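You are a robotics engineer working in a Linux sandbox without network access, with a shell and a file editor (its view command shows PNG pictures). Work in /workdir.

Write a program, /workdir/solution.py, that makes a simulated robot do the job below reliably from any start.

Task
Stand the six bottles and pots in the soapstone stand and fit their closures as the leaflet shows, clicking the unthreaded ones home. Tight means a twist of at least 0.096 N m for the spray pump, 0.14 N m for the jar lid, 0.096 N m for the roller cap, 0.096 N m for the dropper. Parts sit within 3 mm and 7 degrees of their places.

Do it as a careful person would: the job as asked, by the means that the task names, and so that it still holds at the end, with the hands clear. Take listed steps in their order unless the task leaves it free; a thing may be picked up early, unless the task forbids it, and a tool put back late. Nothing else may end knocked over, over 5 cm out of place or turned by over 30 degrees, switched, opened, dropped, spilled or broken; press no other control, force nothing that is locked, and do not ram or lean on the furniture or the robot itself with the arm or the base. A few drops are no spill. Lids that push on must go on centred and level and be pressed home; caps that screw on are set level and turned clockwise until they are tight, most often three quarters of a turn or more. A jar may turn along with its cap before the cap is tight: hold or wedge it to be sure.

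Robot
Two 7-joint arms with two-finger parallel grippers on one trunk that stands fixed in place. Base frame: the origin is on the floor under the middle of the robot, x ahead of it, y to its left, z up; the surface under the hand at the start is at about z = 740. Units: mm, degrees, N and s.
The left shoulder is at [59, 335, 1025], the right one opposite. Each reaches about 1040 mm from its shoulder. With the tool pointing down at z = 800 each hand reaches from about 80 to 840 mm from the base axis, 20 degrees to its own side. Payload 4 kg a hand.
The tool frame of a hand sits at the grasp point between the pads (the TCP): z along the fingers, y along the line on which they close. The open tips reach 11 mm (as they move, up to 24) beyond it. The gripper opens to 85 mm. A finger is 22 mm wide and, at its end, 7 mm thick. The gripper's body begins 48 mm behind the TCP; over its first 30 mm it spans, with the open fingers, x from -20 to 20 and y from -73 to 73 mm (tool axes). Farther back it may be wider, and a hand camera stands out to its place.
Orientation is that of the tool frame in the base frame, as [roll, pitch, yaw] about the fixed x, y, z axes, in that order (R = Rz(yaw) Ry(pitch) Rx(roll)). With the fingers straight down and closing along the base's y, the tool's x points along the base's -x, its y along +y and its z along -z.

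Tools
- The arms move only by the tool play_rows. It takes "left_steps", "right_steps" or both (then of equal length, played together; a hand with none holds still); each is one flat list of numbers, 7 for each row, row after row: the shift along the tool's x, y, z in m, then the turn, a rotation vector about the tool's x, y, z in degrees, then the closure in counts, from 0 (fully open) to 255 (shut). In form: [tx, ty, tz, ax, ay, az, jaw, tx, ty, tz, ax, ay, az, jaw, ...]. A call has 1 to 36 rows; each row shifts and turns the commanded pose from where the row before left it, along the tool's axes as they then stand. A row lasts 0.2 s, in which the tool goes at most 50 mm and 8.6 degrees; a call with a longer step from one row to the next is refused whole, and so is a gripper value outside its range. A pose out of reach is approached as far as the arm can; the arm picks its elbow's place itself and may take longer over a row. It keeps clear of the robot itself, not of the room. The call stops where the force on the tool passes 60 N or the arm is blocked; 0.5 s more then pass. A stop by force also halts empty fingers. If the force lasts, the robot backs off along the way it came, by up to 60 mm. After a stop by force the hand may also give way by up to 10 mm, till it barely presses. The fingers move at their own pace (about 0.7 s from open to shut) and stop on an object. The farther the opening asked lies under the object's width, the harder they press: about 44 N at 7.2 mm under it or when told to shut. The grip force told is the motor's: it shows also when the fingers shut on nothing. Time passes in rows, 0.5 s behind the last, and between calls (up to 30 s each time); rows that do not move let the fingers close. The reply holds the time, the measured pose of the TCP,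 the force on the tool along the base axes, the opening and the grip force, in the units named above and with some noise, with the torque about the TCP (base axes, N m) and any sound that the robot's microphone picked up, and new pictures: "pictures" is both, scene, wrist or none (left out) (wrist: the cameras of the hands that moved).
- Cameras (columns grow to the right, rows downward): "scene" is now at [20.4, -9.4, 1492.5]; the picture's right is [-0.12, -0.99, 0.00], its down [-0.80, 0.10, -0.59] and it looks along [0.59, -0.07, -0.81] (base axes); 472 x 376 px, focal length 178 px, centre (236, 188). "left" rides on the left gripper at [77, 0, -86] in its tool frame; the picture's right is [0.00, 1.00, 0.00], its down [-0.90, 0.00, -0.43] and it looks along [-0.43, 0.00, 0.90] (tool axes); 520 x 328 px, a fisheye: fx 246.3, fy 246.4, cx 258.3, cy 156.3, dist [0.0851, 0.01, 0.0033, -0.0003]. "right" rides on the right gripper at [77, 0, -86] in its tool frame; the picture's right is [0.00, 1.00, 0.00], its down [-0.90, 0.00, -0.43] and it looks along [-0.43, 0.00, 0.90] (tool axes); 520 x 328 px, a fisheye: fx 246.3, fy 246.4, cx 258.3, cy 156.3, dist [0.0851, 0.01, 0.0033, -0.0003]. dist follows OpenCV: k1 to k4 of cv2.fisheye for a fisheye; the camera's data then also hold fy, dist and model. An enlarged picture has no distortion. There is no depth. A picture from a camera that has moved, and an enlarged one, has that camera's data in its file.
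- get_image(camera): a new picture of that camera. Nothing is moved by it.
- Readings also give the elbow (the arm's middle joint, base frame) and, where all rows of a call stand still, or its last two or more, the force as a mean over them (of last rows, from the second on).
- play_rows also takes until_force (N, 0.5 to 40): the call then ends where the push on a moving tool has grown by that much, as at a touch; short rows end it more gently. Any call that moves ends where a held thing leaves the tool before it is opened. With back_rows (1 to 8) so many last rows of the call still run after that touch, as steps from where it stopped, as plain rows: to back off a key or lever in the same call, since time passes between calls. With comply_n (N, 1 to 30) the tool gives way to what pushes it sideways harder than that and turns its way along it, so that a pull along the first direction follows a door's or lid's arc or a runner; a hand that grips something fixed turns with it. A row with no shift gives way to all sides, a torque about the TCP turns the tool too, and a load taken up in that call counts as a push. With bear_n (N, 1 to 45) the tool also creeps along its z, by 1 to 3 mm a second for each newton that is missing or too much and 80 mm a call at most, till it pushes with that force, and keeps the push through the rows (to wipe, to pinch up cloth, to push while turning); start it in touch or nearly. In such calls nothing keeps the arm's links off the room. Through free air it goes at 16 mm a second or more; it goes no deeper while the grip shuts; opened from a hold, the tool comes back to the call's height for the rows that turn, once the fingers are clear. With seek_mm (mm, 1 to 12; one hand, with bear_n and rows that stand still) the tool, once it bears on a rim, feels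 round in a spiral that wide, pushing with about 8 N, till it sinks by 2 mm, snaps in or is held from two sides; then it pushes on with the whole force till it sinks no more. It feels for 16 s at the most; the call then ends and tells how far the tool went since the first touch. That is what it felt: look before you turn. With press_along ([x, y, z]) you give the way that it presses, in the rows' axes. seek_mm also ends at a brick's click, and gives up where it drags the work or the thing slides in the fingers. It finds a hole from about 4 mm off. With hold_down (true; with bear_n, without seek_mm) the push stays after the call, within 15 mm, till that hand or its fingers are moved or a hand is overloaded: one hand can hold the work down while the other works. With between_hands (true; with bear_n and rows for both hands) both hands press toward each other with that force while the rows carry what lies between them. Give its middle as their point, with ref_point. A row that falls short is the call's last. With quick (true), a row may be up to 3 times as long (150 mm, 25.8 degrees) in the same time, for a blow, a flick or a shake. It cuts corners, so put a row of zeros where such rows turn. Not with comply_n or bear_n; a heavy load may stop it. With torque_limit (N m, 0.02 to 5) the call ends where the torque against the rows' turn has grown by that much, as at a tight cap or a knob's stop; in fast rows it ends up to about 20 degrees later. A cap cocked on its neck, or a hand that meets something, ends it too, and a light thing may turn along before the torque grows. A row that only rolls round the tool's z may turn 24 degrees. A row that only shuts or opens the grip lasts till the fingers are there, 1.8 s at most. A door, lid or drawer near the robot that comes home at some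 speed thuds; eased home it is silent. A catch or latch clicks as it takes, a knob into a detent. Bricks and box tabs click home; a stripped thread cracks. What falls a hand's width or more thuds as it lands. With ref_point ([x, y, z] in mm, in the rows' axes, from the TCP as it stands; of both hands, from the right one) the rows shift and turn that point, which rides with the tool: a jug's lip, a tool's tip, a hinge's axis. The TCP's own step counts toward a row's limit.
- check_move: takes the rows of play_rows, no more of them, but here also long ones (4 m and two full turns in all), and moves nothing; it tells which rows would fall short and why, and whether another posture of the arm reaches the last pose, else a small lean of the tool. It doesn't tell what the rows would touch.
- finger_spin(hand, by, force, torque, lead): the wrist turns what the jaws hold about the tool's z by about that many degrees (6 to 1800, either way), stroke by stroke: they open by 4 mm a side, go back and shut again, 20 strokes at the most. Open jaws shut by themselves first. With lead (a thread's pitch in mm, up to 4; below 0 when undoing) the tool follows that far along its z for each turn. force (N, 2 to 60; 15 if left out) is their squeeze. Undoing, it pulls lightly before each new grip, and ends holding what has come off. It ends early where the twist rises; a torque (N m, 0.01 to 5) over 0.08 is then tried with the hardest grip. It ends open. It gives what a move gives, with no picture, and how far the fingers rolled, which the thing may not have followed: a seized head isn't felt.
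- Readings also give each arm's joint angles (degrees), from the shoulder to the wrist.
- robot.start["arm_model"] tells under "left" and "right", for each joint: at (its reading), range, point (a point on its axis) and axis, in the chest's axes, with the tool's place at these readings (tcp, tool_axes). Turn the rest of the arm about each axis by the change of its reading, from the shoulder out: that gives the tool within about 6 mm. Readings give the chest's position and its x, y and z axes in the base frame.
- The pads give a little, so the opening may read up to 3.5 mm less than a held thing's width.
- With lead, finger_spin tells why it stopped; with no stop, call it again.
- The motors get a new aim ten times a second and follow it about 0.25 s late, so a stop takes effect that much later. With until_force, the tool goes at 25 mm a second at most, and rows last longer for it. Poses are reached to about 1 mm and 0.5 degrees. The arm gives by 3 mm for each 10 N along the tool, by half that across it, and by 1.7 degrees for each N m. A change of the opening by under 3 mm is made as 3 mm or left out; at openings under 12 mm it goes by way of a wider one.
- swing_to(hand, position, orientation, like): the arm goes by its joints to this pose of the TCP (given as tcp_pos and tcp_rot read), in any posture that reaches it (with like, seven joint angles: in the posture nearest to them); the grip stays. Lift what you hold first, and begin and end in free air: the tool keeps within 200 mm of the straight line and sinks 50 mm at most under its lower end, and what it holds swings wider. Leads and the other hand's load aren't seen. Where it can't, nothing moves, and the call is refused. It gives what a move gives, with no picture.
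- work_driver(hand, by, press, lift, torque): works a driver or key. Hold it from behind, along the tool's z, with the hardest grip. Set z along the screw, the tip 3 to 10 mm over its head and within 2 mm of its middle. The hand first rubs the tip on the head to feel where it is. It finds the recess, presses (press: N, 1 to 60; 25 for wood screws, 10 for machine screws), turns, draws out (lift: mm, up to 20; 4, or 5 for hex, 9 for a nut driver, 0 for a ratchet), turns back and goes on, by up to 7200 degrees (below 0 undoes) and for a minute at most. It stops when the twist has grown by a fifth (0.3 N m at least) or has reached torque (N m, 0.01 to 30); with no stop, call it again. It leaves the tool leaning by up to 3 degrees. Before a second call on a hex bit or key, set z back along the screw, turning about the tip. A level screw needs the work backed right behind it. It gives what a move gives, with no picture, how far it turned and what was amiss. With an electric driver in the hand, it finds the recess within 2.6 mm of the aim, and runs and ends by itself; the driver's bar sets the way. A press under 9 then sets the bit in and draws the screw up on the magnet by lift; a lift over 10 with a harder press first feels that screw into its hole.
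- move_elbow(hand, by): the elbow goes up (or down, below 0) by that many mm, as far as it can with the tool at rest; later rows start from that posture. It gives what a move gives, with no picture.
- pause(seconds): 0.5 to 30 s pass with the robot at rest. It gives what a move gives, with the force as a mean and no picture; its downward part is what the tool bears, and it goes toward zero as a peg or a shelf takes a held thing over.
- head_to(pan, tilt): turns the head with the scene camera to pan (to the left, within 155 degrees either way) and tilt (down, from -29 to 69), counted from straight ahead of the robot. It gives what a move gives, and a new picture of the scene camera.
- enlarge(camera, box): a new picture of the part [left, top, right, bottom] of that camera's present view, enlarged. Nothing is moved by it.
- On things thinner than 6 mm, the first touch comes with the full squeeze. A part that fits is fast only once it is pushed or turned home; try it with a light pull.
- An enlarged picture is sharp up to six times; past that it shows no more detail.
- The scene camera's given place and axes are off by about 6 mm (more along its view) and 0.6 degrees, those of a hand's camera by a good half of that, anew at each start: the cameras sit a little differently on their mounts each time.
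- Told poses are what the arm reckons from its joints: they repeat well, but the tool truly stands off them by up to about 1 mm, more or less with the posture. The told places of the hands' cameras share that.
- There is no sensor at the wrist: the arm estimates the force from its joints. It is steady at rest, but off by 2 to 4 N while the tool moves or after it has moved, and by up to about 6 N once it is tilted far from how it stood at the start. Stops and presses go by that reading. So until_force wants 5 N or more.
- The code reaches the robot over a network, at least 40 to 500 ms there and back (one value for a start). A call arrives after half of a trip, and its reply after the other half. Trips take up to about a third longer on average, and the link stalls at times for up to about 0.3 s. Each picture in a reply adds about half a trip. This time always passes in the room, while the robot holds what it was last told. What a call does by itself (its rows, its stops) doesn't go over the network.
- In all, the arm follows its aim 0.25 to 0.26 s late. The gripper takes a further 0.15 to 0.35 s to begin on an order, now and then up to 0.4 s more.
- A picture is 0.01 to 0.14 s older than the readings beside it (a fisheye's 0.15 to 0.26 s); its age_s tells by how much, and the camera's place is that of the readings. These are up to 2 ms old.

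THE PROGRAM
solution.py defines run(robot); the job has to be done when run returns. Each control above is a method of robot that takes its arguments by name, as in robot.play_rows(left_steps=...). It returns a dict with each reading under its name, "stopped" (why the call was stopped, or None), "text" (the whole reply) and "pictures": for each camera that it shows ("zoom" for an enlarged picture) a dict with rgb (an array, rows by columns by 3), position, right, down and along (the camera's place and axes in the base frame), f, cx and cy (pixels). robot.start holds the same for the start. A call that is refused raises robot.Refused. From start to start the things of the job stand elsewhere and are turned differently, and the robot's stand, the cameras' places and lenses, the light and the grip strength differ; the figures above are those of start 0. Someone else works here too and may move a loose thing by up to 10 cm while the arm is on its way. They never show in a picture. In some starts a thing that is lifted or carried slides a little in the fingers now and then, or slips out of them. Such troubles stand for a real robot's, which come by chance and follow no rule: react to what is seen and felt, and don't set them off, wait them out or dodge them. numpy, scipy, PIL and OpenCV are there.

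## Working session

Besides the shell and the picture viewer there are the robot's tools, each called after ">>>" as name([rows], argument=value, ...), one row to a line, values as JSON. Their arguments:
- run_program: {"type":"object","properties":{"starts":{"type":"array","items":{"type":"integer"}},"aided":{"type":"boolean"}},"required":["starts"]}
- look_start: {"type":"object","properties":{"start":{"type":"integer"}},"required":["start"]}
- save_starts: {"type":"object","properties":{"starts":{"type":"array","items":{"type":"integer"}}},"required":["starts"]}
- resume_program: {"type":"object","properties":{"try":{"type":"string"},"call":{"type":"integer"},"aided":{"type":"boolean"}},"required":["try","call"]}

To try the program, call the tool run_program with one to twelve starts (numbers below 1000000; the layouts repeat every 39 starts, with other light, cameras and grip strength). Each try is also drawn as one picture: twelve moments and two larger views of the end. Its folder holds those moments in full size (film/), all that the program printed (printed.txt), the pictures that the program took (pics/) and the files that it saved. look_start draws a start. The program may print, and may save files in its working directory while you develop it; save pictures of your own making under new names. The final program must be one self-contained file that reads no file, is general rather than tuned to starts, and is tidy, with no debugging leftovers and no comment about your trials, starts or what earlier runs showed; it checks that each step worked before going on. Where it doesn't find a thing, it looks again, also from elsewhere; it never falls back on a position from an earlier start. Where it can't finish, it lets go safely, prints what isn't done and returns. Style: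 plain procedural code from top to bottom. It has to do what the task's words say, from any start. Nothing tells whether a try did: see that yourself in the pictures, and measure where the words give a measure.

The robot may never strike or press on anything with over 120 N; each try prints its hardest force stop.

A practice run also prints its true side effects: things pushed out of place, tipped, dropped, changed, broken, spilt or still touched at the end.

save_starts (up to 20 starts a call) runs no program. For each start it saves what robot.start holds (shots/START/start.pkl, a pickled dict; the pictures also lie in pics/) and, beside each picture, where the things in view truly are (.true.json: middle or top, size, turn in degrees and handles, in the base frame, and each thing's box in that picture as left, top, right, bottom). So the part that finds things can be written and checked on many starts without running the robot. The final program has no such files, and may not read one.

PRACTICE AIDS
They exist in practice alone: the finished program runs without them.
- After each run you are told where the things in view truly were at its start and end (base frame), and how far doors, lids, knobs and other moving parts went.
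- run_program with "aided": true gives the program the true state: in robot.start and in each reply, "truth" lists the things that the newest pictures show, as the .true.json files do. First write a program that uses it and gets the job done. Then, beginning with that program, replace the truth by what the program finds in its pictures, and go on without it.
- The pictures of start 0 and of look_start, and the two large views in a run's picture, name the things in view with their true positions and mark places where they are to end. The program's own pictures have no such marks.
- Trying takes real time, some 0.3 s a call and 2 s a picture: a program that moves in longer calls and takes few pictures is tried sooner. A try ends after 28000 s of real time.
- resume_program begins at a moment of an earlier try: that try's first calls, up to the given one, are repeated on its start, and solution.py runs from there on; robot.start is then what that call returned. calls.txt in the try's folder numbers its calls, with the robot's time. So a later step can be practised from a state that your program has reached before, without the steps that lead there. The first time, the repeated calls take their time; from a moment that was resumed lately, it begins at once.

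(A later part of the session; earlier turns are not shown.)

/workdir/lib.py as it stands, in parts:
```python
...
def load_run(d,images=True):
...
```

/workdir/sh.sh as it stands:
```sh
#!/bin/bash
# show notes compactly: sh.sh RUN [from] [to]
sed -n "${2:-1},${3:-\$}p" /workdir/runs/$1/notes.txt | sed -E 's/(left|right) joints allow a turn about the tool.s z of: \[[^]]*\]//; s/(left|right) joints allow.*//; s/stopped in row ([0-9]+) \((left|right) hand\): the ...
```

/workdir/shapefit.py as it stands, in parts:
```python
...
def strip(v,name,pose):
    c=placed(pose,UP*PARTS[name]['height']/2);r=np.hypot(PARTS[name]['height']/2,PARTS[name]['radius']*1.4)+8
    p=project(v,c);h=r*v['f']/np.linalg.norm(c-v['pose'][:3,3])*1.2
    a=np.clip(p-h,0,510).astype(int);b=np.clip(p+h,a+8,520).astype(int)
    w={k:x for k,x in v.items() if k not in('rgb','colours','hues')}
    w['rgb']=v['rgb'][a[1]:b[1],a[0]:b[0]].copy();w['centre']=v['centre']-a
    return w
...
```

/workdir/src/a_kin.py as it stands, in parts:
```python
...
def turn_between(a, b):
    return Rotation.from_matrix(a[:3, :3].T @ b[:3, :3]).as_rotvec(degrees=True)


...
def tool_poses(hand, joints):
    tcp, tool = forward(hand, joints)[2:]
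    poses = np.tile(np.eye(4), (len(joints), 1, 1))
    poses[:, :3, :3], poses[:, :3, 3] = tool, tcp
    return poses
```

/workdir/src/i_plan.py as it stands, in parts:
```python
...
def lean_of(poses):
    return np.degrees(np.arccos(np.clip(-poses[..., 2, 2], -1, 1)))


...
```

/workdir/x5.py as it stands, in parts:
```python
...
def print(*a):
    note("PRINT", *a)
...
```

>>> run_program(starts=[4,15,11,1,2,5,7,12,13,16,17], aided=true)

```text
start 4: the program ran to its end; ended at 750 s after 386 calls; force stops 0; side effects: none; picture: runs/017_start4/film.png
truly, at the start (base frame, mm): soapstone stand middle [580.0, -101.0, 751.0], turned -89.0 degrees; rose water bottle middle [816.0, 201.0, 758.0], turned 84.0 degrees; roller bottle middle [432.0, 318.0, 776.0], turned -19.0 degrees; almond oil bottle middle [599.0, -604.0, 756.0], turned -100.0 degrees; cream jar middle [603.0, 194.0, 767.0], turned 138.0 degrees; kohl pot middle [761.0, -408.0, 770.0], turned -91.0 degrees; powder shaker middle [438.0, -417.0, 771.0], turned 32.0 degrees; inner disc middle [685.0, 202.0, 757.0], turned -10.0 degrees; spray pump middle [765.0, 268.0, 762.0], turned -57.0 degrees; spray nozzle middle [591.0, 361.0, 747.0], turned -64.0 degrees; spray cap middle [707.0, -8.0, 753.0], turned 39.0 degrees; jar lid middle [650.0, 104.0, 762.0], turned -176.0 degrees; roller ball insert middle [435.0, 262.0, 748.0], turned -64.0 degrees; roller cap middle [420.0, 193.0, 752.0], turned 176.0 degrees; dropper middle [683.0, -468.0, 763.0], turned -63.0 degrees; sifter middle [539.0, -417.0, 757.0], turned -94.0 degrees
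truly, at the end (base frame, mm): soapstone stand middle [580.0, -101.0, 751.0], turned -89.0 degrees; rose water bottle middle [615.0, -17.0, 793.0], turned -89.0 degrees; roller bottle middle [432.0, 318.0, 776.0], turned -19.0 degrees; almond oil bottle middle [599.0, -604.0, 756.0], turned -100.0 degrees; cream jar middle [603.0, 194.0, 767.0], turned 138.0 degrees; kohl pot middle [761.0, -408.0, 770.0], turned -91.0 degrees; powder shaker middle [438.0, -417.0, 771.0], turned 32.0 degrees; inner disc middle [685.0, 202.0, 757.0], turned -10.0 degrees; spray pump middle [615.0, -17.0, 808.0], turned 106.0 degrees; spray nozzle middle [536.0, 285.0, 757.0], turned -25.0 degrees; spray cap middle [707.0, -8.0, 753.0], turned 39.0 degrees; jar lid middle [650.0, 104.0, 762.0], turned -176.0 degrees; roller ball insert middle [435.0, 262.0, 748.0], turned -64.0 degrees; roller cap middle [420.0, 193.0, 752.0], turned 176.0 degrees; dropper middle [683.0, -468.0, 763.0], turned -63.0 degrees; sifter middle [539.0, -417.0, 757.0], turned -94.0 degrees
not done: ['almond oil bottle', 'roller bottle', 'powder shaker', 'kohl pot', 'cream jar', 'spray nozzle', 'spray cap', 'roller ball insert', 'roller cap', 'dropper', 'inner disc', 'jar lid', 'kohl stick', 'sifter', 'shaker cap'] 52 196

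start 15: the program ran to its end; ended at 438 s after 278 calls; force stops 0; side effects: none; picture: runs/017_start15/film.png
truly, at the start (base frame, mm): soapstone stand middle [522.0, -101.0, 751.0], turned 162.0 degrees; rose water bottle middle [676.0, 305.0, 793.0], turned -33.0 degrees; roller bottle middle [441.0, 229.0, 776.0], turned -22.0 degrees; almond oil bottle middle [575.0, -479.0, 784.0], turned -26.0 degrees; cream jar middle [639.0, 190.0, 767.0], turned 1.0 degrees; kohl pot middle [645.0, -432.0, 770.0], turned 174.0 degrees; powder shaker middle [510.0, -540.0, 781.0], turned 79.0 degrees; inner disc middle [766.0, 286.0, 755.0], turned -64.0 degrees; spray pump middle [571.0, 218.0, 762.0], turned 104.0 degrees; spray nozzle middle [674.0, 255.0, 757.0], turned -53.0 degrees; spray cap middle [727.0, -45.0, 753.0], turned 100.0 degrees; jar lid middle [739.0, -170.0, 752.0], turned 116.0 degrees; roller ball insert middle [516.0, 355.0, 748.0], turned 72.0 degrees; roller cap middle [474.0, 275.0, 762.0], turned -180.0 degrees; dropper middle [565.0, -397.0, 763.0], turned -114.0 degrees; sifter middle [456.0, -455.0, 753.0], turned -99.0 degrees
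truly, at the end (base frame, mm): soapstone stand middle [522.0, -101.0, 751.0], turned 162.0 degrees; rose water bottle middle [676.0, 305.0, 793.0], turned -33.0 degrees; roller bottle middle [510.0, -136.0, 786.0], turned 160.0 degrees; almond oil bottle middle [575.0, -479.0, 784.0], turned -26.0 degrees; cream jar middle [639.0, 190.0, 767.0], turned 1.0 degrees; kohl pot middle [645.0, -432.0, 770.0], turned 174.0 degrees; powder shaker middle [510.0, -540.0, 781.0], turned 79.0 degrees; inner disc middle [766.0, 286.0, 755.0], turned -64.0 degrees; spray pump middle [571.0, 218.0, 762.0], turned 104.0 degrees; spray nozzle middle [674.0, 255.0, 757.0], turned -53.0 degrees; spray cap middle [727.0, -45.0, 753.0], turned 100.0 degrees; jar lid middle [739.0, -170.0, 752.0], turned 116.0 degrees; roller ball insert middle [510.0, -136.0, 826.0], turned 38.0 degrees; roller cap middle [473.0, 276.0, 762.0], turned 180.0 degrees; dropper middle [565.0, -397.0, 763.0], turned -114.0 degrees; sifter middle [456.0, -455.0, 753.0], turned -99.0 degrees
not done: ['almond oil bottle', 'rose water bottle', 'powder shaker', 'kohl pot', 'cream jar', 'spray pump', 'spray nozzle', 'spray cap', 'roller cap', 'dropper', 'inner disc', 'jar lid', 'kohl stick', 'sifter', 'shaker cap'] 31 200

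start 11: the program ran to its end; ended at 284 s after 185 calls; force stops 0; side effects: none; picture: runs/017_start11/film.png
truly, at the start (base frame, mm): soapstone stand middle [518.0, -144.0, 751.0], turned -159.0 degrees; rose water bottle middle [711.0, 314.0, 793.0], turned 79.0 degrees; roller bottle middle [446.0, 270.0, 776.0], turned 120.0 degrees; almond oil bottle middle [728.0, -594.0, 756.0], turned 86.0 degrees; cream jar middle [558.0, 113.0, 767.0], turned 27.0 degrees; kohl pot middle [733.0, -372.0, 770.0], turned -5.0 degrees; powder shaker middle [411.0, -418.0, 761.0], turned 0.0 degrees; inner disc middle [581.0, 279.0, 757.0], turned 139.0 degrees; spray pump middle [685.0, 259.0, 762.0], turned -1.0 degrees; spray nozzle middle [772.0, 141.0, 747.0], turned -71.0 degrees; spray cap middle [629.0, 86.0, 763.0], turned 125.0 degrees; jar lid middle [715.0, -68.0, 752.0], turned -100.0 degrees; roller ball insert middle [435.0, 89.0, 748.0], turned 156.0 degrees; roller cap middle [425.0, 157.0, 752.0], turned 161.0 degrees; dropper middle [675.0, -501.0, 762.0], turned 0.0 degrees; sifter middle [432.0, -526.0, 747.0], turned 78.0 degrees
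truly, at the end (base frame, mm): soapstone stand middle [518.0, -144.0, 751.0], turned -159.0 degrees; rose water bottle middle [711.0, 314.0, 793.0], turned 79.0 degrees; roller bottle middle [446.0, 270.0, 776.0], turned 120.0 degrees; almond oil bottle middle [728.0, -594.0, 756.0], turned 86.0 degrees; cream jar middle [558.0, 113.0, 767.0], turned 27.0 degrees; kohl pot middle [508.0, -115.0, 770.0], turned -159.0 degrees; powder shaker middle [411.0, -418.0, 761.0], turned 0.0 degrees; inner disc middle [581.0, 279.0, 757.0], turned 139.0 degrees; spray pump middle [685.0, 259.0, 762.0], turned -1.0 degrees; spray nozzle middle [772.0, 141.0, 747.0], turned -71.0 degrees; spray cap middle [629.0, 86.0, 763.0], turned 125.0 degrees; jar lid middle [715.0, -68.0, 752.0], turned -100.0 degrees; roller ball insert middle [435.0, 89.0, 748.0], turned 156.0 degrees; roller cap middle [425.0, 157.0, 752.0], turned 161.0 degrees; dropper middle [675.0, -500.0, 762.0], turned 77.0 degrees; sifter middle [432.0, -526.0, 747.0], turned 78.0 degrees
not done: ['almond oil bottle', 'roller bottle', 'rose water bottle', 'powder shaker', 'cream jar', 'spray pump', 'spray nozzle', 'spray cap', 'roller ball insert', 'roller cap', 'dropper', 'inner disc', 'jar lid', 'sifter', 'shaker cap'] 17 179

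start 1: the program ran to its end; ended at 362 s after 200 calls; force stops 0; side effects: none; picture: runs/017_start1/film.png
truly, at the start (base frame, mm): soapstone stand middle [589.0, -124.0, 751.0], turned -91.0 degrees; rose water bottle middle [819.0, 130.0, 760.0], turned 72.0 degrees; roller bottle middle [441.0, 295.0, 776.0], turned 134.0 degrees; almond oil bottle middle [695.0, -530.0, 784.0], turned 150.0 degrees; cream jar middle [578.0, 296.0, 767.0], turned 115.0 degrees; kohl pot middle [784.0, -377.0, 763.0], turned -31.0 degrees; powder shaker middle [487.0, -586.0, 769.0], turned 146.0 degrees; inner disc middle [655.0, 169.0, 757.0], turned -167.0 degrees; spray pump middle [700.0, 277.0, 762.0], turned -103.0 degrees; spray nozzle middle [555.0, 157.0, 757.0], turned -104.0 degrees; spray cap middle [716.0, -80.0, 753.0], turned 8.0 degrees; jar lid middle [709.0, 71.0, 762.0], turned 122.0 degrees; roller ball insert middle [508.0, 300.0, 758.0], turned 15.0 degrees; roller cap middle [366.0, 213.0, 752.0], turned 176.0 degrees; dropper middle [592.0, -537.0, 763.0], turned -37.0 degrees; sifter middle [453.0, -483.0, 752.0], turned 83.0 degrees
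truly, at the end (base frame, mm): soapstone stand middle [589.0, -124.0, 751.0], turned -91.0 degrees; rose water bottle middle [819.0, 130.0, 760.0], turned 72.0 degrees; roller bottle middle [441.0, 295.0, 776.0], turned 134.0 degrees; almond oil bottle middle [695.0, -530.0, 784.0], turned 150.0 degrees; cream jar middle [560.0, -42.0, 767.0], turned 92.0 degrees; kohl pot middle [784.0, -377.0, 763.0], turned -31.0 degrees; powder shaker middle [487.0, -586.0, 769.0], turned 146.0 degrees; inner disc middle [560.0, -42.0, 787.0], turned 147.0 degrees; spray pump middle [700.0, 277.0, 762.0], turned -103.0 degrees; spray nozzle middle [555.0, 157.0, 757.0], turned -104.0 degrees; spray cap middle [716.0, -80.0, 753.0], turned 8.0 degrees; jar lid middle [560.0, -42.0, 787.0], turned 77.0 degrees; roller ball insert middle [508.0, 300.0, 758.0], turned 15.0 degrees; roller cap middle [366.0, 213.0, 752.0], turned 176.0 degrees; dropper middle [592.0, -537.0, 763.0], turned -37.0 degrees; sifter middle [453.0, -483.0, 752.0], turned 83.0 degrees
not done: ['almond oil bottle', 'roller bottle', 'rose water bottle', 'powder shaker', 'kohl pot', 'spray pump', 'spray nozzle', 'spray cap', 'roller ball insert', 'roller cap', 'dropper', 'kohl stick', 'sifter', 'shaker cap'] 12 185

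start 2: the program ran to its end; ended at 316 s after 257 calls; force stops 0; side effects: none; picture: runs/017_start2/film.png
truly, at the start (base frame, mm): soapstone stand middle [543.0, -121.0, 751.0], turned 154.0 degrees; rose water bottle middle [713.0, 283.0, 793.0], turned -90.0 degrees; roller bottle middle [439.0, 299.0, 776.0], turned 175.0 degrees; almond oil bottle middle [665.0, -543.0, 784.0], turned -172.0 degrees; cream jar middle [631.0, 296.0, 767.0], turned 151.0 degrees; kohl pot middle [702.0, -374.0, 770.0], turned -91.0 degrees; powder shaker middle [512.0, -421.0, 781.0], turned 110.0 degrees; inner disc middle [643.0, 141.0, 757.0], turned 48.0 degrees; spray pump middle [554.0, 229.0, 762.0], turned -126.0 degrees; spray nozzle middle [757.0, 157.0, 757.0], turned 37.0 degrees; spray cap middle [682.0, 66.0, 763.0], turned 163.0 degrees; jar lid middle [615.0, 59.0, 762.0], turned -148.0 degrees; roller ball insert middle [441.0, 157.0, 748.0], turned 105.0 degrees; roller cap middle [420.0, 94.0, 752.0], turned -157.0 degrees; dropper middle [671.0, -487.0, 762.0], turned -24.0 degrees; sifter middle [414.0, -500.0, 747.0], turned 140.0 degrees
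truly, at the end (base frame, mm): soapstone stand middle [543.0, -121.0, 751.0], turned 154.0 degrees; rose water bottle middle [713.0, 283.0, 793.0], turned -90.0 degrees; roller bottle middle [439.0, 299.0, 776.0], turned 175.0 degrees; almond oil bottle middle [665.0, -543.0, 784.0], turned -172.0 degrees; cream jar middle [631.0, 296.0, 767.0], turned 151.0 degrees; kohl pot middle [702.0, -374.0, 770.0], turned -91.0 degrees; powder shaker middle [483.0, -57.0, 781.0], turned 154.0 degrees; inner disc middle [643.0, 141.0, 757.0], turned 48.0 degrees; spray pump middle [554.0, 229.0, 762.0], turned -126.0 degrees; spray nozzle middle [757.0, 157.0, 757.0], turned 37.0 degrees; spray cap middle [682.0, 66.0, 763.0], turned 163.0 degrees; jar lid middle [615.0, 59.0, 762.0], turned -148.0 degrees; roller ball insert middle [441.0, 157.0, 748.0], turned 105.0 degrees; roller cap middle [420.0, 94.0, 752.0], turned -157.0 degrees; dropper middle [671.0, -487.0, 762.0], turned -24.0 degrees; sifter middle [483.0, -57.0, 813.0], turned -153.0 degrees
not done: ['almond oil bottle', 'roller bottle', 'rose water bottle', 'kohl pot', 'cream jar', 'spray pump', 'spray nozzle', 'spray cap', 'roller ball insert', 'roller cap', 'dropper', 'inner disc', 'jar lid', 'kohl stick'] 14 227

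start 5: the program ran to its end; ended at 486 s after 243 calls; force stops 0; side effects: none; picture: runs/017_start5/film.png
truly, at the start (base frame, mm): soapstone stand middle [579.0, -122.0, 751.0], turned 17.0 degrees; rose water bottle middle [597.0, 158.0, 793.0], turned 140.0 degrees; roller bottle middle [475.0, 285.0, 786.0], turned 180.0 degrees; almond oil bottle middle [688.0, -445.0, 784.0], turned -137.0 degrees; cream jar middle [567.0, 305.0, 767.0], turned 126.0 degrees; kohl pot middle [721.0, -357.0, 770.0], turned 75.0 degrees; powder shaker middle [421.0, -436.0, 771.0], turned -150.0 degrees; inner disc middle [658.0, 334.0, 754.0], turned -91.0 degrees; spray pump middle [689.0, 234.0, 762.0], turned 175.0 degrees; spray nozzle middle [631.0, 236.0, 757.0], turned -177.0 degrees; spray cap middle [678.0, 33.0, 753.0], turned -142.0 degrees; jar lid middle [590.0, 71.0, 762.0], turned 149.0 degrees; roller ball insert middle [431.0, 86.0, 748.0], turned -106.0 degrees; roller cap middle [411.0, 129.0, 752.0], turned 157.0 degrees; dropper middle [693.0, -524.0, 763.0], turned 55.0 degrees; sifter middle [498.0, -530.0, 757.0], turned 33.0 degrees
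truly, at the end (base frame, mm): soapstone stand middle [579.0, -122.0, 751.0], turned 17.0 degrees; rose water bottle middle [490.0, -110.0, 793.0], turned 18.0 degrees; roller bottle middle [475.0, 285.0, 786.0], turned 180.0 degrees; almond oil bottle middle [688.0, -445.0, 784.0], turned -137.0 degrees; cream jar middle [567.0, 305.0, 767.0], turned 126.0 degrees; kohl pot middle [721.0, -357.0, 770.0], turned 75.0 degrees; powder shaker middle [421.0, -436.0, 771.0], turned -150.0 degrees; inner disc middle [658.0, 334.0, 753.0], turned -91.0 degrees; spray pump middle [490.0, -110.0, 808.0], turned 103.0 degrees; spray nozzle middle [490.0, -110.0, 855.0], turned 162.0 degrees; spray cap middle [490.0, -110.0, 853.0], turned -138.0 degrees; jar lid middle [590.0, 71.0, 762.0], turned 149.0 degrees; roller ball insert middle [431.0, 86.0, 748.0], turned -106.0 degrees; roller cap middle [411.0, 129.0, 752.0], turned 157.0 degrees; dropper middle [693.0, -524.0, 763.0], turned 55.0 degrees; sifter middle [498.0, -530.0, 757.0], turned 33.0 degrees
not done: ['almond oil bottle', 'roller bottle', 'powder shaker', 'kohl pot', 'cream jar', 'roller ball insert', 'roller cap', 'dropper', 'inner disc', 'jar lid', 'kohl stick', 'sifter', 'shaker cap'] 20 188

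start 7: the program ran to its end; ended at 484 s after 230 calls; force stops 0; side effects: none; picture: runs/017_start7/film.png
truly, at the start (base frame, mm): soapstone stand middle [577.0, -106.0, 751.0], turned -88.0 degrees; rose water bottle middle [827.0, 275.0, 758.0], turned 11.0 degrees; roller bottle middle [420.0, 175.0, 776.0], turned -1.0 degrees; almond oil bottle middle [593.0, -455.0, 784.0], turned 76.0 degrees; cream jar middle [600.0, 310.0, 767.0], turned 31.0 degrees; kohl pot middle [651.0, -354.0, 770.0], turned 75.0 degrees; powder shaker middle [480.0, -541.0, 781.0], turned -12.0 degrees; inner disc middle [570.0, 235.0, 757.0], turned 136.0 degrees; spray pump middle [701.0, 286.0, 762.0], turned -15.0 degrees; spray nozzle middle [740.0, 181.0, 757.0], turned -55.0 degrees; spray cap middle [693.0, -189.0, 753.0], turned 136.0 degrees; jar lid middle [587.0, 85.0, 762.0], turned 163.0 degrees; roller ball insert middle [510.0, 141.0, 758.0], turned -121.0 degrees; roller cap middle [468.0, 116.0, 762.0], turned -15.0 degrees; dropper middle [570.0, -505.0, 763.0], turned 87.0 degrees; sifter middle [421.0, -441.0, 747.0], turned 146.0 degrees
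truly, at the end (base frame, mm): soapstone stand middle [577.0, -106.0, 751.0], turned -88.0 degrees; rose water bottle middle [827.0, 275.0, 758.0], turned 11.0 degrees; roller bottle middle [614.0, -105.0, 786.0], turned -89.0 degrees; almond oil bottle middle [593.0, -455.0, 784.0], turned 76.0 degrees; cream jar middle [600.0, 310.0, 767.0], turned 31.0 degrees; kohl pot middle [651.0, -354.0, 770.0], turned 75.0 degrees; powder shaker middle [480.0, -541.0, 781.0], turned -12.0 degrees; inner disc middle [570.0, 236.0, 757.0], turned 136.0 degrees; spray pump middle [701.0, 286.0, 762.0], turned -15.0 degrees; spray nozzle middle [740.0, 181.0, 757.0], turned -55.0 degrees; spray cap middle [693.0, -189.0, 753.0], turned 136.0 degrees; jar lid middle [587.0, 85.0, 762.0], turned 163.0 degrees; roller ball insert middle [614.0, -105.0, 826.0], turned -63.0 degrees; roller cap middle [614.0, -105.0, 826.0], turned -45.0 degrees; dropper middle [570.0, -505.0, 763.0], turned 87.0 degrees; sifter middle [421.0, -441.0, 747.0], turned 146.0 degrees
not done: ['almond oil bottle', 'rose water bottle', 'powder shaker', 'kohl pot', 'cream jar', 'spray pump', 'spray nozzle', 'spray cap', 'dropper', 'inner disc', 'jar lid', 'kohl stick', 'sifter', 'shaker cap'] 19 206

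start 12: the program ran to its end; ended at 850 s after 398 calls; force stops 0; side effects: none; picture: runs/017_start12/film.png
truly, at the start (base frame, mm): soapstone stand middle [576.0, -136.0, 751.0], turned 178.0 degrees; rose water bottle middle [685.0, 238.0, 793.0], turned 178.0 degrees; roller bottle middle [434.0, 158.0, 776.0], turned -54.0 degrees; almond oil bottle middle [603.0, -530.0, 784.0], turned 88.0 degrees; cream jar middle [573.0, 232.0, 767.0], turned -172.0 degrees; kohl pot middle [693.0, -353.0, 770.0], turned 81.0 degrees; powder shaker middle [504.0, -507.0, 781.0], turned -64.0 degrees; inner disc middle [697.0, 332.0, 754.0], turned -54.0 degrees; spray pump middle [763.0, 333.0, 752.0], turned -86.0 degrees; spray nozzle middle [775.0, 167.0, 747.0], turned -98.0 degrees; spray cap middle [753.0, -41.0, 753.0], turned 90.0 degrees; jar lid middle [600.0, 70.0, 762.0], turned 42.0 degrees; roller ball insert middle [418.0, 223.0, 748.0], turned -33.0 degrees; roller cap middle [523.0, 142.0, 762.0], turned 5.0 degrees; dropper middle [806.0, -426.0, 753.0], turned -161.0 degrees; sifter middle [419.0, -507.0, 747.0], turned 142.0 degrees
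truly, at the end (base frame, mm): soapstone stand middle [576.0, -136.0, 751.0], turned 178.0 degrees; rose water bottle middle [685.0, 238.0, 793.0], turned 178.0 degrees; roller bottle middle [434.0, 158.0, 776.0], turned -54.0 degrees; almond oil bottle middle [603.0, -530.0, 784.0], turned 88.0 degrees; cream jar middle [659.0, -109.0, 767.0], turned 180.0 degrees; kohl pot middle [577.0, -105.0, 770.0], turned 177.0 degrees; powder shaker middle [504.0, -507.0, 781.0], turned -64.0 degrees; inner disc middle [659.0, -109.0, 787.0], turned -144.0 degrees; spray pump middle [763.0, 333.0, 752.0], turned -86.0 degrees; spray nozzle middle [775.0, 167.0, 747.0], turned -98.0 degrees; spray cap middle [753.0, -41.0, 753.0], turned 90.0 degrees; jar lid middle [659.0, -109.0, 787.0], turned -109.0 degrees; roller ball insert middle [418.0, 223.0, 748.0], turned -33.0 degrees; roller cap middle [523.0, 142.0, 762.0], turned 5.0 degrees; dropper middle [806.0, -426.0, 753.0], turned -161.0 degrees; sifter middle [419.0, -507.0, 747.0], turned 142.0 degrees
not done: ['almond oil bottle', 'roller bottle', 'rose water bottle', 'powder shaker', 'spray pump', 'spray nozzle', 'spray cap', 'roller ball insert', 'roller cap', 'dropper', 'kohl stick', 'sifter', 'shaker cap'] 27 213

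start 13: the program ran to its end; ended at 362 s after 211 calls; force stops 0; side effects: none; picture: runs/017_start13/film.png
truly, at the start (base frame, mm): soapstone stand middle [531.0, -105.0, 751.0], turned 105.0 degrees; rose water bottle middle [696.0, 186.0, 793.0], turned -139.0 degrees; roller bottle middle [432.0, 256.0, 776.0], turned 93.0 degrees; almond oil bottle middle [818.0, -494.0, 756.0], turned -2.0 degrees; cream jar middle [647.0, 335.0, 765.0], turned -154.0 degrees; kohl pot middle [596.0, -404.0, 770.0], turned 0.0 degrees; powder shaker middle [507.0, -440.0, 781.0], turned -4.0 degrees; inner disc middle [608.0, 206.0, 757.0], turned -156.0 degrees; spray pump middle [766.0, 310.0, 752.0], turned 139.0 degrees; spray nozzle middle [748.0, 187.0, 757.0], turned 17.0 degrees; jar lid middle [594.0, 108.0, 762.0], turned 66.0 degrees; roller ball insert middle [537.0, 226.0, 758.0], turned -59.0 degrees; roller cap middle [503.0, 315.0, 762.0], turned 38.0 degrees; dropper middle [634.0, -460.0, 762.0], turned -147.0 degrees; sifter middle [431.0, -498.0, 747.0], turned 62.0 degrees; shaker cap middle [458.0, -370.0, 759.0], turned 156.0 degrees
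truly, at the end (base frame, mm): soapstone stand middle [531.0, -105.0, 751.0], turned 105.0 degrees; rose water bottle middle [696.0, 186.0, 793.0], turned -139.0 degrees; roller bottle middle [432.0, 256.0, 776.0], turned 93.0 degrees; almond oil bottle middle [818.0, -494.0, 756.0], turned -2.0 degrees; cream jar middle [647.0, 335.0, 765.0], turned -154.0 degrees; kohl pot middle [596.0, -404.0, 770.0], turned 0.0 degrees; powder shaker middle [540.0, -18.0, 781.0], turned 104.0 degrees; inner disc middle [608.0, 206.0, 757.0], turned -156.0 degrees; spray pump middle [766.0, 310.0, 752.0], turned 139.0 degrees; jar lid middle [594.0, 108.0, 762.0], turned 66.0 degrees; roller ball insert middle [537.0, 226.0, 758.0], turned -59.0 degrees; roller cap middle [503.0, 315.0, 762.0], turned 38.0 degrees; dropper middle [633.0, -459.0, 763.0], turned 137.0 degrees; sifter middle [540.0, -18.0, 813.0], turned 106.0 degrees; shaker cap middle [540.0, -18.0, 814.0], turned -98.0 degrees; kohl stopper middle [688.0, -425.0, 757.0], turned 19.0 degrees
not done: ['almond oil bottle', 'roller bottle', 'rose water bottle', 'kohl pot', 'cream jar', 'spray pump', 'spray nozzle', 'spray cap', 'roller ball insert', 'roller cap', 'dropper', 'inner disc', 'jar lid', 'kohl stick'] 16 189

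start 16: the program ran to its end; ended at 560 s after 276 calls; force stops 0; side effects: none; picture: runs/017_start16/film.png
truly, at the start (base frame, mm): soapstone stand middle [513.0, -128.0, 751.0], turned -15.0 degrees; rose water bottle middle [672.0, 145.0, 793.0], turned 109.0 degrees; roller bottle middle [442.0, 190.0, 776.0], turned -95.0 degrees; almond oil bottle middle [804.0, -586.0, 756.0], turned -94.0 degrees; cream jar middle [708.0, 261.0, 767.0], turned 156.0 degrees; kohl pot middle [659.0, -422.0, 770.0], turned 21.0 degrees; powder shaker middle [484.0, -520.0, 781.0], turned -40.0 degrees; inner disc middle [767.0, 144.0, 755.0], turned -124.0 degrees; spray pump middle [573.0, 367.0, 753.0], turned 103.0 degrees; spray nozzle middle [747.0, 342.0, 747.0], turned 179.0 degrees; spray cap middle [607.0, 65.0, 763.0], turned -174.0 degrees; jar lid middle [727.0, -21.0, 752.0], turned 84.0 degrees; roller ball insert middle [514.0, 340.0, 749.0], turned 145.0 degrees; roller cap middle [546.0, 138.0, 762.0], turned 164.0 degrees; dropper middle [686.0, -472.0, 762.0], turned 120.0 degrees; sifter middle [424.0, -445.0, 747.0], turned -39.0 degrees
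truly, at the end (base frame, mm): soapstone stand middle [513.0, -128.0, 751.0], turned -15.0 degrees; rose water bottle middle [444.0, -71.0, 793.0], turned -14.0 degrees; roller bottle middle [442.0, 190.0, 776.0], turned -95.0 degrees; almond oil bottle middle [804.0, -586.0, 756.0], turned -94.0 degrees; cream jar middle [708.0, 261.0, 767.0], turned 156.0 degrees; kohl pot middle [659.0, -422.0, 770.0], turned 21.0 degrees; powder shaker middle [484.0, -520.0, 781.0], turned -40.0 degrees; inner disc middle [767.0, 144.0, 755.0], turned -124.0 degrees; spray pump middle [444.0, -71.0, 808.0], turned -179.0 degrees; spray nozzle middle [444.0, -71.0, 855.0], turned 88.0 degrees; spray cap middle [444.0, -71.0, 853.0], turned 155.0 degrees; jar lid middle [727.0, -21.0, 752.0], turned 84.0 degrees; roller ball insert middle [514.0, 340.0, 749.0], turned 145.0 degrees; roller cap middle [546.0, 138.0, 762.0], turned 164.0 degrees; dropper middle [686.0, -472.0, 762.0], turned 120.0 degrees; sifter middle [424.0, -445.0, 747.0], turned -39.0 degrees
not done: ['almond oil bottle', 'roller bottle', 'powder shaker', 'kohl pot', 'cream jar', 'roller ball insert', 'roller cap', 'dropper', 'inner disc', 'jar lid', 'kohl stick', 'sifter', 'shaker cap'] 20 226

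start 17: the program ran to its end; ended at 215 s after 126 calls; force stops 0; side effects: none; picture: runs/017_start17/film.png
truly, at the start (base frame, mm): soapstone stand middle [579.0, -103.0, 751.0], turned -88.0 degrees; rose water bottle middle [743.0, 292.0, 793.0], turned -15.0 degrees; roller bottle middle [439.0, 270.0, 776.0], turned -14.0 degrees; almond oil bottle middle [565.0, -447.0, 784.0], turned 114.0 degrees; cream jar middle [769.0, 206.0, 765.0], turned -18.0 degrees; kohl pot middle [632.0, -413.0, 770.0], turned 46.0 degrees; powder shaker middle [415.0, -438.0, 771.0], turned -118.0 degrees; inner disc middle [681.0, 321.0, 757.0], turned 17.0 degrees; spray pump middle [753.0, 140.0, 762.0], turned -16.0 degrees; spray nozzle middle [648.0, 224.0, 757.0], turned 92.0 degrees; spray cap middle [693.0, -196.0, 753.0], turned -175.0 degrees; jar lid middle [705.0, -98.0, 752.0], turned -108.0 degrees; roller ball insert middle [508.0, 341.0, 748.0], turned 147.0 degrees; roller cap middle [500.0, 89.0, 762.0], turned 90.0 degrees; dropper middle [649.0, -467.0, 762.0], turned -35.0 degrees; sifter middle [535.0, -557.0, 754.0], turned 105.0 degrees
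truly, at the end (base frame, mm): soapstone stand middle [579.0, -103.0, 751.0], turned -88.0 degrees; rose water bottle middle [743.0, 292.0, 793.0], turned -15.0 degrees; roller bottle middle [439.0, 270.0, 776.0], turned -14.0 degrees; almond oil bottle middle [565.0, -447.0, 784.0], turned 114.0 degrees; cream jar middle [769.0, 206.0, 765.0], turned -18.0 degrees; kohl pot middle [548.0, -104.0, 770.0], turned -89.0 degrees; powder shaker middle [415.0, -438.0, 771.0], turned -118.0 degrees; inner disc middle [681.0, 321.0, 757.0], turned 17.0 degrees; spray pump middle [753.0, 140.0, 762.0], turned -16.0 degrees; spray nozzle middle [648.0, 224.0, 757.0], turned 92.0 degrees; spray cap middle [693.0, -196.0, 753.0], turned -175.0 degrees; jar lid middle [705.0, -98.0, 752.0], turned -108.0 degrees; roller ball insert middle [508.0, 341.0, 748.0], turned 147.0 degrees; roller cap middle [500.0, 89.0, 762.0], turned 90.0 degrees; dropper middle [649.0, -467.0, 763.0], turned -36.0 degrees; sifter middle [535.0, -557.0, 754.0], turned 105.0 degrees
not done: ['almond oil bottle', 'roller bottle', 'rose water bottle', 'powder shaker', 'cream jar', 'spray pump', 'spray nozzle', 'spray cap', 'roller ball insert', 'roller cap', 'dropper', 'inner disc', 'jar lid', 'sifter', 'shaker cap'] 7 175
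```

```bash
cd /workdir; cat > sum.sh <<'E'
#!/bin/bash
# sum.sh RUN : the essentials of a try
W=${W:-150} /workdir/sh.sh $1 | grep -E "SETBACK|ERROR|REFUSED|heard|pressed|TRUE|screwed| down |hunt|nudged|review|missing|moves" | grep -v "put down" | sed -E 's/ v[0-9]+ / /' | cut -c1-${W:-150}
E
chmod +x sum.sh; for s in 4 15 11 1 2 5 7 12 13 16 17; do echo "== $s"; W=120 ./sum.sh 017_start$s | grep -v "TRUE.*\(bottle\|pot\|cream jar\|powder shaker\)" | grep -v " down " | head -16; done
```

```text
== 4
28 62s REFUSED [27.9 22.1 0.3 92.9 48.8 41.2 -38.6] [25.97 30.55 -0.76 101.03 98.08 10. -48.45] <[659.9 188.4 1061.4]
28 62s REFUSED [27.9 22.1 0.3 92.9 48.8 41.2 -38.6] [28.16 24.55 2.25 98.33 100.96 -10. -53.25] <[659.9 188.4 1061.4]
31 68s REFUSED [24.7 18.3 -3.7 90.9 51.9 36. -43.1] [26.05 22.66 -0.51 97.31 102.89 -10. -55.7 ] <[681.2 159.1 1130.5
33 74s SETBACK rose water bottle the left hand did not get there: stopped (left hand): the arm was blocked; the comma
173 323s TRUE spray pump (615.00 -17.00 814.00) (767.00 861.00) 0 seat 17.00
190 422s screwed spray pump 690.00 2
204 440s TRUE spray pump (615.00 -17.00 808.00) (761.00 855.00) 0 seat 11.00
229 493s REFUSED [22.9 38.6 -2.6 105.4 -111.6 -57.3 -135.9] [19.13 38.19 -1.65 94.55 -48.43 10. -138.95] <[584.4 349
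230 494s REFUSED [22.6 37.1 -2.9 105. -112.7 -58.1 -133.9] [18.96 37. -1.82 93.87 -49.04 10. -137.72] <[583.8 349.6 
232 499s REFUSED [23.3 22.3 -3.6 93.2 -81. -16.9 -86.7] [26.24 18.09 -1.67 88.71 -40.33 32.39 -58.04] <[741.1 90.7 1
233 501s REFUSED [8.2 20.5 -26.2 79.7 -114.2 -28. -45.4] [9.23 17.39 -17.23 71.14 -76.18 19.61 -3.82] <[740.7 90.7 1
233 501s SETBACK spray nozzle the left hand has no free way to [513. 277. 805.]
298 624s SETBACK spray nozzle the jaws closed to 0 mm on 15 mm
326 661s hunt spray nozzle <[541.3 232.5 757.6] t90.0> ()
377 739s SETBACK spray nozzle the fingers met something on the way to the spray nozzle
== 15
26 49s REFUSED [26.1 28.7 -6.9 112.9 32.2 47.1 56. ] [36.41 50.3 0.53 67.27 -23.22 58.11 -96.23] <[437.6 222.3 858.2]
27 50s REFUSED [23.7 20.9 -9.8 107.1 27.1 59.2 63.8] [36.88 45.81 1.57 61.25 -21.97 68.04 -100.19] <[437.4 222.4 935.
68 117s nudged roller ball insert [-20.67 7.52 0. ] [-24.56 6.75 0.58]
132 224s heard: snap
135 228s pressed [-0.36 0.67 -0.08] [1.8 -0.1 4.3] 15.20 True
148 243s TRUE roller ball insert (510.00 -136.00 826.00) (815.00 836.00) 0 seat 65.50
172 281s REFUSED [16.1 46.6 -3.7 83.5 -45. 30.7 3.5] [24.52 46.52 -13.62 95.31 -85.5 -29.77 9.49] <[663.6 -0.9 861.8
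173 282s REFUSED [17.6 43.2 -1.1 81.7 -42.6 35.4 -1. ] [24.67 44.92 -13.34 94.36 -83.22 -27.78 6.59] <[663.5 -1.3 90
175 289s REFUSED [35. 24.6 -1.9 92. -42. 24.3 -13.5] [34.09 35.59 -12.82 99.57 -83.46 -33.34 0.69] <[542.4 -136.5 10
176 290s REFUSED [42.3 19.7 9.2 65.6 -26.3 52.9 -36.6] [11.22 9.75 0.56 60.28 -0.1 109.97 79.31] <[542.5 -137.1 1236
176 290s SETBACK roller cap the left hand has no free way to [420. 256. 791.]
210 343s REFUSED [30.7 28.5 -1.6 83.9 -46.6 24.5 -14.4] [34.32 43.16 -0.15 84.44 -98.6 -32.97 4.79] <[618.2 -130.9 1
210 343s REFUSED [30.7 28.5 -1.6 83.9 -46.6 24.5 -14.4] [33.85 40.06 -0.9 84.19 -97.2 -35.7 5.39] <[618.2 -130.9 108
212 349s REFUSED [35.9 26.2 5.5 84.9 -49.4 21.5 -9.9] [37.34 38.91 3.94 84.69 -99.57 -36.81 8.15] <[632.3 -120.3 111
213 350s REFUSED [43.2 23.6 18.8 62.7 -33.9 44.9 -32.9] [11.29 11.14 0.7 54.07 -0.15 114.79 79.35] <[632. -120.1 125
213 350s SETBACK roller cap the left hand has no free way to [428. 256. 792.]
== 11
58 101s nudged kohl stick [7.29 41.36 0. ] [7.68 42.59 1.91]
86 136s hunt kohl stick <[670.1 -396.7 759.4] t94.2> ()
103 164s nudged kohl stick [-32.17 -27. 0. ] [-33.34 -27.92 1.31]
170 263s heard: snap
173 267s pressed [0.15 -0.1 0.87] [0.1 2.4 6. ] 14.10 True
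== 1
22 47s SETBACK cream jar the fingers met something on the way to the cream jar
96 154s pressed [-0.93 1.69 -2.59] [-0.6 -1.9 6.8] 12.00 False
108 168s TRUE inner disc (559.00 -41.00 787.00) (780.00 794.00) 0 seat 30.00
133 203s TRUE inner disc (559.00 -41.00 787.00) (780.00 794.00) 0 seat 30.00
170 256s TRUE jar lid (559.00 -41.00 792.00) (780.00 804.00) 0 seat 30.00
183 331s screwed jar lid 449.00 2
197 351s TRUE jar lid (560.00 -42.00 787.00) (775.00 799.00) 0 seat 25.00
== 2
79 118s pressed [-0.19 -0.39 -7.62] [-0.1 1.4 4.8] 33.30 False
91 130s TRUE sifter (482.00 -57.00 814.00) (807.00 821.00) 0 seat 57.00
98 144s heard: snap
113 159s TRUE sifter (482.00 -57.00 813.00) (806.00 820.00) 0 seat 56.00
208 246s hunt shaker cap 35 <[418.7 -328.6 739.9] t0.0> ()
239 291s heard: snap
242 294s pressed [-0.06 -0.36 1.57] [-1. 0. 5.3] 41.10 True
== 5
63 117s nudged spray pump [-39.47 -14.36 0. ] [-38.79 -14.51 4.1 ]
112 198s TRUE spray pump (489.00 -110.00 814.00) (767.00 861.00) 0 seat 17.00
136 324s screwed spray pump 725.00 2
149 338s TRUE spray pump (490.00 -110.00 808.00) (761.00 855.00) 0 seat 11.00
181 390s heard: snap
184 394s pressed [-0.06 0.17 0.51] [-0.8 -0.5 5.4] 15.00 True
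196 412s TRUE spray nozzle (490.00 -110.00 855.00) (848.00 862.00) 0 seat 98.00
228 465s heard: snap
231 469s pressed [-0.05 -0.06 0.09] [1.6 1.4 4.2] 25.80 True
242 482s TRUE spray cap (490.00 -110.00 853.00) (840.00 866.00) 0 seat 90.00
== 7
114 216s heard: snap
117 220s pressed [0.68 -0.02 0.23] [-1.6 -1.2 4.6] 14.00 True
129 235s TRUE roller ball insert (614.00 -104.00 826.00) (815.00 836.00) 0 seat 65.50
196 350s TRUE roller cap (614.00 -104.00 832.00) (817.00 847.00) 0 seat 67.00
216 462s screwed roller cap 725.00 2
229 479s TRUE roller cap (614.00 -105.00 826.00) (811.00 841.00) 0 seat 61.00
== 12
153 301s pressed [-1.44 -0.36 -0.72] [1.9 0.2 5.2] 11.90 False
165 319s TRUE inner disc (658.00 -109.00 787.00) (780.00 794.00) 0 seat 30.00
190 363s TRUE inner disc (658.00 -109.00 787.00) (780.00 794.00) 0 seat 30.00
234 445s TRUE jar lid (659.00 -109.00 792.00) (780.00 804.00) 0 seat 30.00
250 559s screwed jar lid 449.00 2
263 577s TRUE jar lid (659.00 -109.00 787.00) (775.00 799.00) 0 seat 25.00
288 627s REFUSED [-11.9 40.7 4.9 99.9 150.7 -31.3 -111.3] [-4.53 45.77 2.45 88.84 84.73 16.28 -122.13] <[592.1 -409.
290 633s REFUSED [-5.3 34.5 5.5 86.8 109.9 -9.6 -121.8] [-1.23 38.64 2.64 79.11 64.35 36.11 -125.87] <[816.9 -409.8 
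291 635s REFUSED [10.3 30.6 32.4 75.8 127.5 -29.7 -149.2] [19.65 22.03 16.29 74.43 63.73 31.89 -89.02] <[817.1 -410.
292 637s REFUSED [11.5 30.3 41.2 56.1 136.7 -48.6 -165.4] [11.42 23.92 27.7 55.42 91.08 10. -143.82] <[817.1 -409.6 
292 637s SETBACK kohl stick the right hand has no free way to [578. -392. 804.]
329 720s REFUSED [18.1 23.6 7.1 80. 51.8 28.1 -30.2] [8.27 33.34 15.77 76.12 103.15 -26.33 -30.7 ] <[785.3 -288.7 11
329 720s REFUSED [18.1 23.6 7.1 80. 51.8 28.1 -30.2] [8.2 33.35 15.63 76.04 103.19 -26.17 -30.77] <[785.3 -288.7 119
331 728s REFUSED [14.3 23.8 2.2 79.9 52.3 27.8 -30.4] [6.24 33.44 13. 76.09 103.95 -26.29 -31.3 ] <[787.4 -284.7 118
336 744s REFUSED [8.4 18.3 10.6 82.9 50.5 23.3 -78. ] [2.8 29.03 17.19 73.91 103.78 -33.54 -56.51] <[762.8 -431.4 12
336 744s SETBACK kohl stick the right hand has no free way to [575. -403. 803.]
== 13
18 45s SETBACK powder shaker the powder shaker is not where it was
47 89s hunt powder shaker <[517. -357.5 749.7] t0.1> ()
119 205s heard: snap
122 209s pressed [0.29 0.63 -0.16] [-1.4 -1. 4.9] 33.20 True
134 225s TRUE sifter (540.00 -18.00 813.00) (806.00 820.00) 0 seat 56.00
195 333s heard: snap
198 337s pressed [0.18 -0.25 1.56] [-2.3 -1.3 5.8] 41.60 True
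210 355s TRUE shaker cap (540.00 -18.00 814.00) (803.00 825.00) 0 seat 53.00
== 16
89 168s TRUE spray pump (443.00 -71.00 814.00) (767.00 861.00) 0 seat 17.00
109 286s screwed spray pump 724.00 2
122 303s TRUE spray pump (444.00 -71.00 808.00) (761.00 855.00) 0 seat 11.00
213 456s heard: snap
216 460s pressed [0.68 0.01 0.76] [1.7 1.7 5.7] 14.90 True
228 478s TRUE spray nozzle (444.00 -71.00 855.00) (848.00 862.00) 0 seat 98.00
260 533s heard: snap
263 537s pressed [0.45 -0.1 1.42] [1.1 0.9 4.6] 25.70 True
275 554s TRUE spray cap (444.00 -71.00 853.00) (840.00 866.00) 0 seat 90.00
== 17
65 118s REFUSED [-7.7 45.3 3.1 65.6 -17.7 57.5 -128. ] [-8.14 61.78 -0.2 75.59 -61.99 94.5 141.9 ] <[723.2 -367.1 91
66 119s REFUSED [-7.2 43.1 4. 60.8 -17.2 64.4 -129.8] [-8.24 56.93 -0.41 75.75 -62.3 96.58 137.68] <[723.5 -366.6 96
87 161s pressed [-1.89 -0.31 2.63] [-1.1 -0.8 5. ] 14.50 False
108 194s heard: snap
```

```bash
cd /workdir; cat > t52.py <<'E'
exec(open('lib.py').read())
import re
for d in sorted(glob.glob('runs/017_*')):
    load_run(d[5:],False)
    TR={int(l.split()[0]):l for l in open(d+'/trace.txt')}
    for l in open(d+'/notes.txt'):
        if 'REFUSED' in l:
            a,b=[np.array(x.split(),float) for x in re.findall(r'\[([^\]]*)\]',l)[:2]];n=int(l.split()[0])
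            h='left' if TR[max(k for k in TR if k<=n)].split()[3]=='l' else 'right'
            J=np.linspace(a,b,13);P=tool_poses(h,J);p=P[:,:3,3]
            rot=[np.linalg.norm(turn_between(P[0],q)) for q in P]
            print(d[9:],n,h[0],l.strip().split('>')[-1][:12],'lean',lean_of(P[[0,3,6,9,12]]).round(),'z',p[[0,6,12],2].round(),'dev',np.linalg.norm(p-np.linspace(p[0],p[-1],13),axis=1).max().round(),'rot',round(max(rot)),'j6',a[5],b[5].round(),'dj',(b-a)[4:].round())
E
python3 t52.py; grep -A1 -B3 "^33 " runs/017_start4/trace.txt | cut -c1-330
```

```text
start12 288 r  (right) lean [16. 29. 39. 45. 47.] z [804. 858. 886.] dev 67.0 rot 82 j6 -31.3 16.0 dj [-66.  48. -11.]
start12 290 r  (right) lean [55. 60. 61. 59. 54.] z [1033. 1059. 1025.] dev 50.0 rot 61 j6 -9.6 36.0 dj [-46.  46.  -4.]
start12 291 r  (right) lean [55. 71. 81. 82. 75.] z [1142. 1301. 1300.] dev 96.0 rot 33 j6 -29.7 32.0 dj [-64.  62.  60.]
start12 292 r  (right) lean [ 55.  73.  89. 100. 105.] z [1260. 1448. 1556.] dev 75.0 rot 63 j6 -48.6 10.0 dj [-46.  59.  22.]
start12 329 r  (right) lean [62. 71. 74. 72. 64.] z [1191. 1221. 1140.] dev 68.0 rot 61 j6 28.1 -26.0 dj [ 51. -54.  -0.]
start12 329 r  (right) lean [62. 71. 74. 72. 64.] z [1191. 1221. 1140.] dev 68.0 rot 61 j6 28.1 -26.0 dj [ 51. -54.  -1.]
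start12 331 r  (right) lean [61. 70. 74. 71. 64.] z [1186. 1217. 1137.] dev 68.0 rot 60 j6 27.8 -26.0 dj [ 52. -54.  -1.]
start12 336 r  (right) lean [66. 76. 79. 77. 68.] z [1239. 1289. 1211.] dev 76.0 rot 88 j6 23.3 -34.0 dj [ 53. -57.  21.]
start12 369 r  (right) lean [17. 29. 39. 45. 47.] z [804. 858. 884.] dev 65.0 rot 81 j6 -28.1 18.0 dj [-67.  46.  -9.]
start12 371 r  (right) lean [55. 59. 61. 59. 54.] z [1030. 1056. 1024.] dev 49.0 rot 61 j6 -10.6 37.0 dj [-43.  47.  -5.]
start12 372 r  (right) lean [55. 71. 81. 82. 74.] z [1140. 1297. 1297.] dev 95.0 rot 33 j6 -29.5 32.0 dj [-64.  61.  61.]
start12 373 r  (right) lean [ 55.  73.  88. 100. 105.] z [1260. 1449. 1557.] dev 76.0 rot 63 j6 -49.7 10.0 dj [-46.  60.  22.]
start15 26 l  (left) lean [20. 12.  3.  9. 20.] z [858. 841. 858.] dev 24.0 rot 176 j6 47.1 58.0 dj [ -55.   11. -152.]
start15 27 l  (left) lean [20. 10.  1. 10. 20.] z [936. 922. 935.] dev 18.0 rot 176 j6 59.2 68.0 dj [ -49.    9. -164.]
start15 172 l  (left) lean [36. 42. 45. 45. 44.] z [862. 872. 852.] dev 58.0 rot 48 j6 30.7 -30.0 dj [-40. -60.   6.]
start15 173 l  (left) lean [36. 43. 47. 48. 46.] z [901. 909. 878.] dev 62.0 rot 48 j6 35.4 -28.0 dj [-41. -63.   8.]
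start15 175 l  (left) lean [47. 54. 56. 56. 53.] z [1057. 1035.  963.] dev 60.0 rot 48 j6 24.3 -33.0 dj [-41. -58.  14.]
start15 176 l  (left) lean [47. 36. 24. 12.  0.] z [1237. 1216. 1237.] dev 42.0 rot 108 j6 52.9 110.0 dj [ 26.  57. 116.]
start15 210 l  (left) lean [53. 59. 61. 59. 55.] z [1088. 1061.  962.] dev 75.0 rot 59 j6 24.5 -33.0 dj [-52. -57.  19.]
start15 210 l  (left) lean [53. 60. 63. 63. 58.] z [1088. 1086. 1008.] dev 76.0 rot 60 j6 24.5 -36.0 dj [-51. -60.  20.]
start15 212 l  (left) lean [55. 62. 65. 64. 60.] z [1114. 1107. 1024.] dev 73.0 rot 59 j6 21.5 -37.0 dj [-50. -58.  18.]
start15 213 l  (left) lean [55. 42. 28. 14.  0.] z [1259. 1232. 1260.] dev 43.0 rot 116 j6 44.9 115.0 dj [ 34.  70. 112.]
start15 247 l  (left) lean [71. 74. 72. 68. 62.] z [1166. 1155. 1092.] dev 60.0 rot 61 j6 10.2 -55.0 dj [-35. -66.  11.]
start15 247 l  (left) lean [71. 73. 72. 68. 62.] z [1166. 1154. 1090.] dev 55.0 rot 58 j6 10.2 -51.0 dj [-35. -61.  11.]
start15 252 l  (left) lean [56. 63. 65. 63. 59.] z [1117. 1105. 1019.] dev 73.0 rot 60 j6 22.3 -37.0 dj [-49. -59.  17.]
start15 253 l  (left) lean [56. 43. 29. 14.  0.] z [1260. 1234. 1260.] dev 42.0 rot 117 j6 45.3 115.0 dj [ 34.  69. 113.]
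start17 65 r  (right) lean [18. 25. 40. 58. 75.] z [914. 862. 913.] dev 62.0 rot 179 j6 57.5 94.0 dj [-44.  37. 270.]
start17 66 r  (right) lean [18. 25. 40. 58. 75.] z [962. 911. 962.] dev 61.0 rot 179 j6 64.4 97.0 dj [-45.  32. 267.]
start4 28 l  (left) lean [45. 50. 53. 53. 50.] z [1062. 1044.  981.] dev 40.0 rot 48 j6 41.2 10.0 dj [ 49. -31. -10.]
start4 28 l  (left) lean [45. 53. 58. 59. 56.] z [1062. 1096. 1062.] dev 65.0 rot 59 j6 41.2 -10.0 dj [ 52. -51. -15.]
start4 31 l  (left) lean [52. 59. 63. 63. 58.] z [1130. 1148. 1093.] dev 58.0 rot 56 j6 36.0 -10.0 dj [ 51. -46. -13.]
start4 229 l  (left) lean [50. 49. 50. 48. 41.] z [902. 920. 910.] dev 93.0 rot 82 j6 -57.3 10.0 dj [63. 67. -3.]
start4 230 l  (left) lean [50. 50. 51. 49. 43.] z [914. 939. 930.] dev 95.0 rot 83 j6 -58.1 10.0 dj [64. 68. -4.]
start4 232 l  (left) lean [68. 68. 65. 59. 51.] z [1163. 1178. 1139.] dev 54.0 rot 84 j6 -16.9 32.0 dj [41. 49. 29.]
start4 233 l  (left) lean [68. 78. 86. 90. 89.] z [1259. 1386. 1435.] dev 49.0 rot 92 j6 -28.0 20.0 dj [38. 48. 42.]
30 65.0 play l  [ 419.6  130.9 1079.4] F[ 0.6  0.1 -3.7] w35.9/32 g19.8 
31 68.4 swin l  [ 681.2  159.1 1130.5] F[-2.2  0.7 -0.4] w35.9/32 g19.8 
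32 70.2 play l  [ 680.5  158.8 1260.1] F[-1.7 -0.2 -0.3] w35.9/32 g19.6 
33 73.9 swin l  [ 573.8  244.9 1229.3] F[-2.5  0.9 -1.7] w35.9/32 g19.7 the left forearm leant on something, up to 40 N / stops so far: 1 / stopped (left hand): the arm was blocked; the commanded pose is now the measured one
35 76.0 play l  [ 572.   243.7 1227.5] F[-1.8  1.1 -1.1] w35.9/32 g19.6 the left forearm leant on something, up to 42 N / stops so far: 2 / stopped in row 2 (left hand): the arm was blocked; the commanded pose is now the measured one
```

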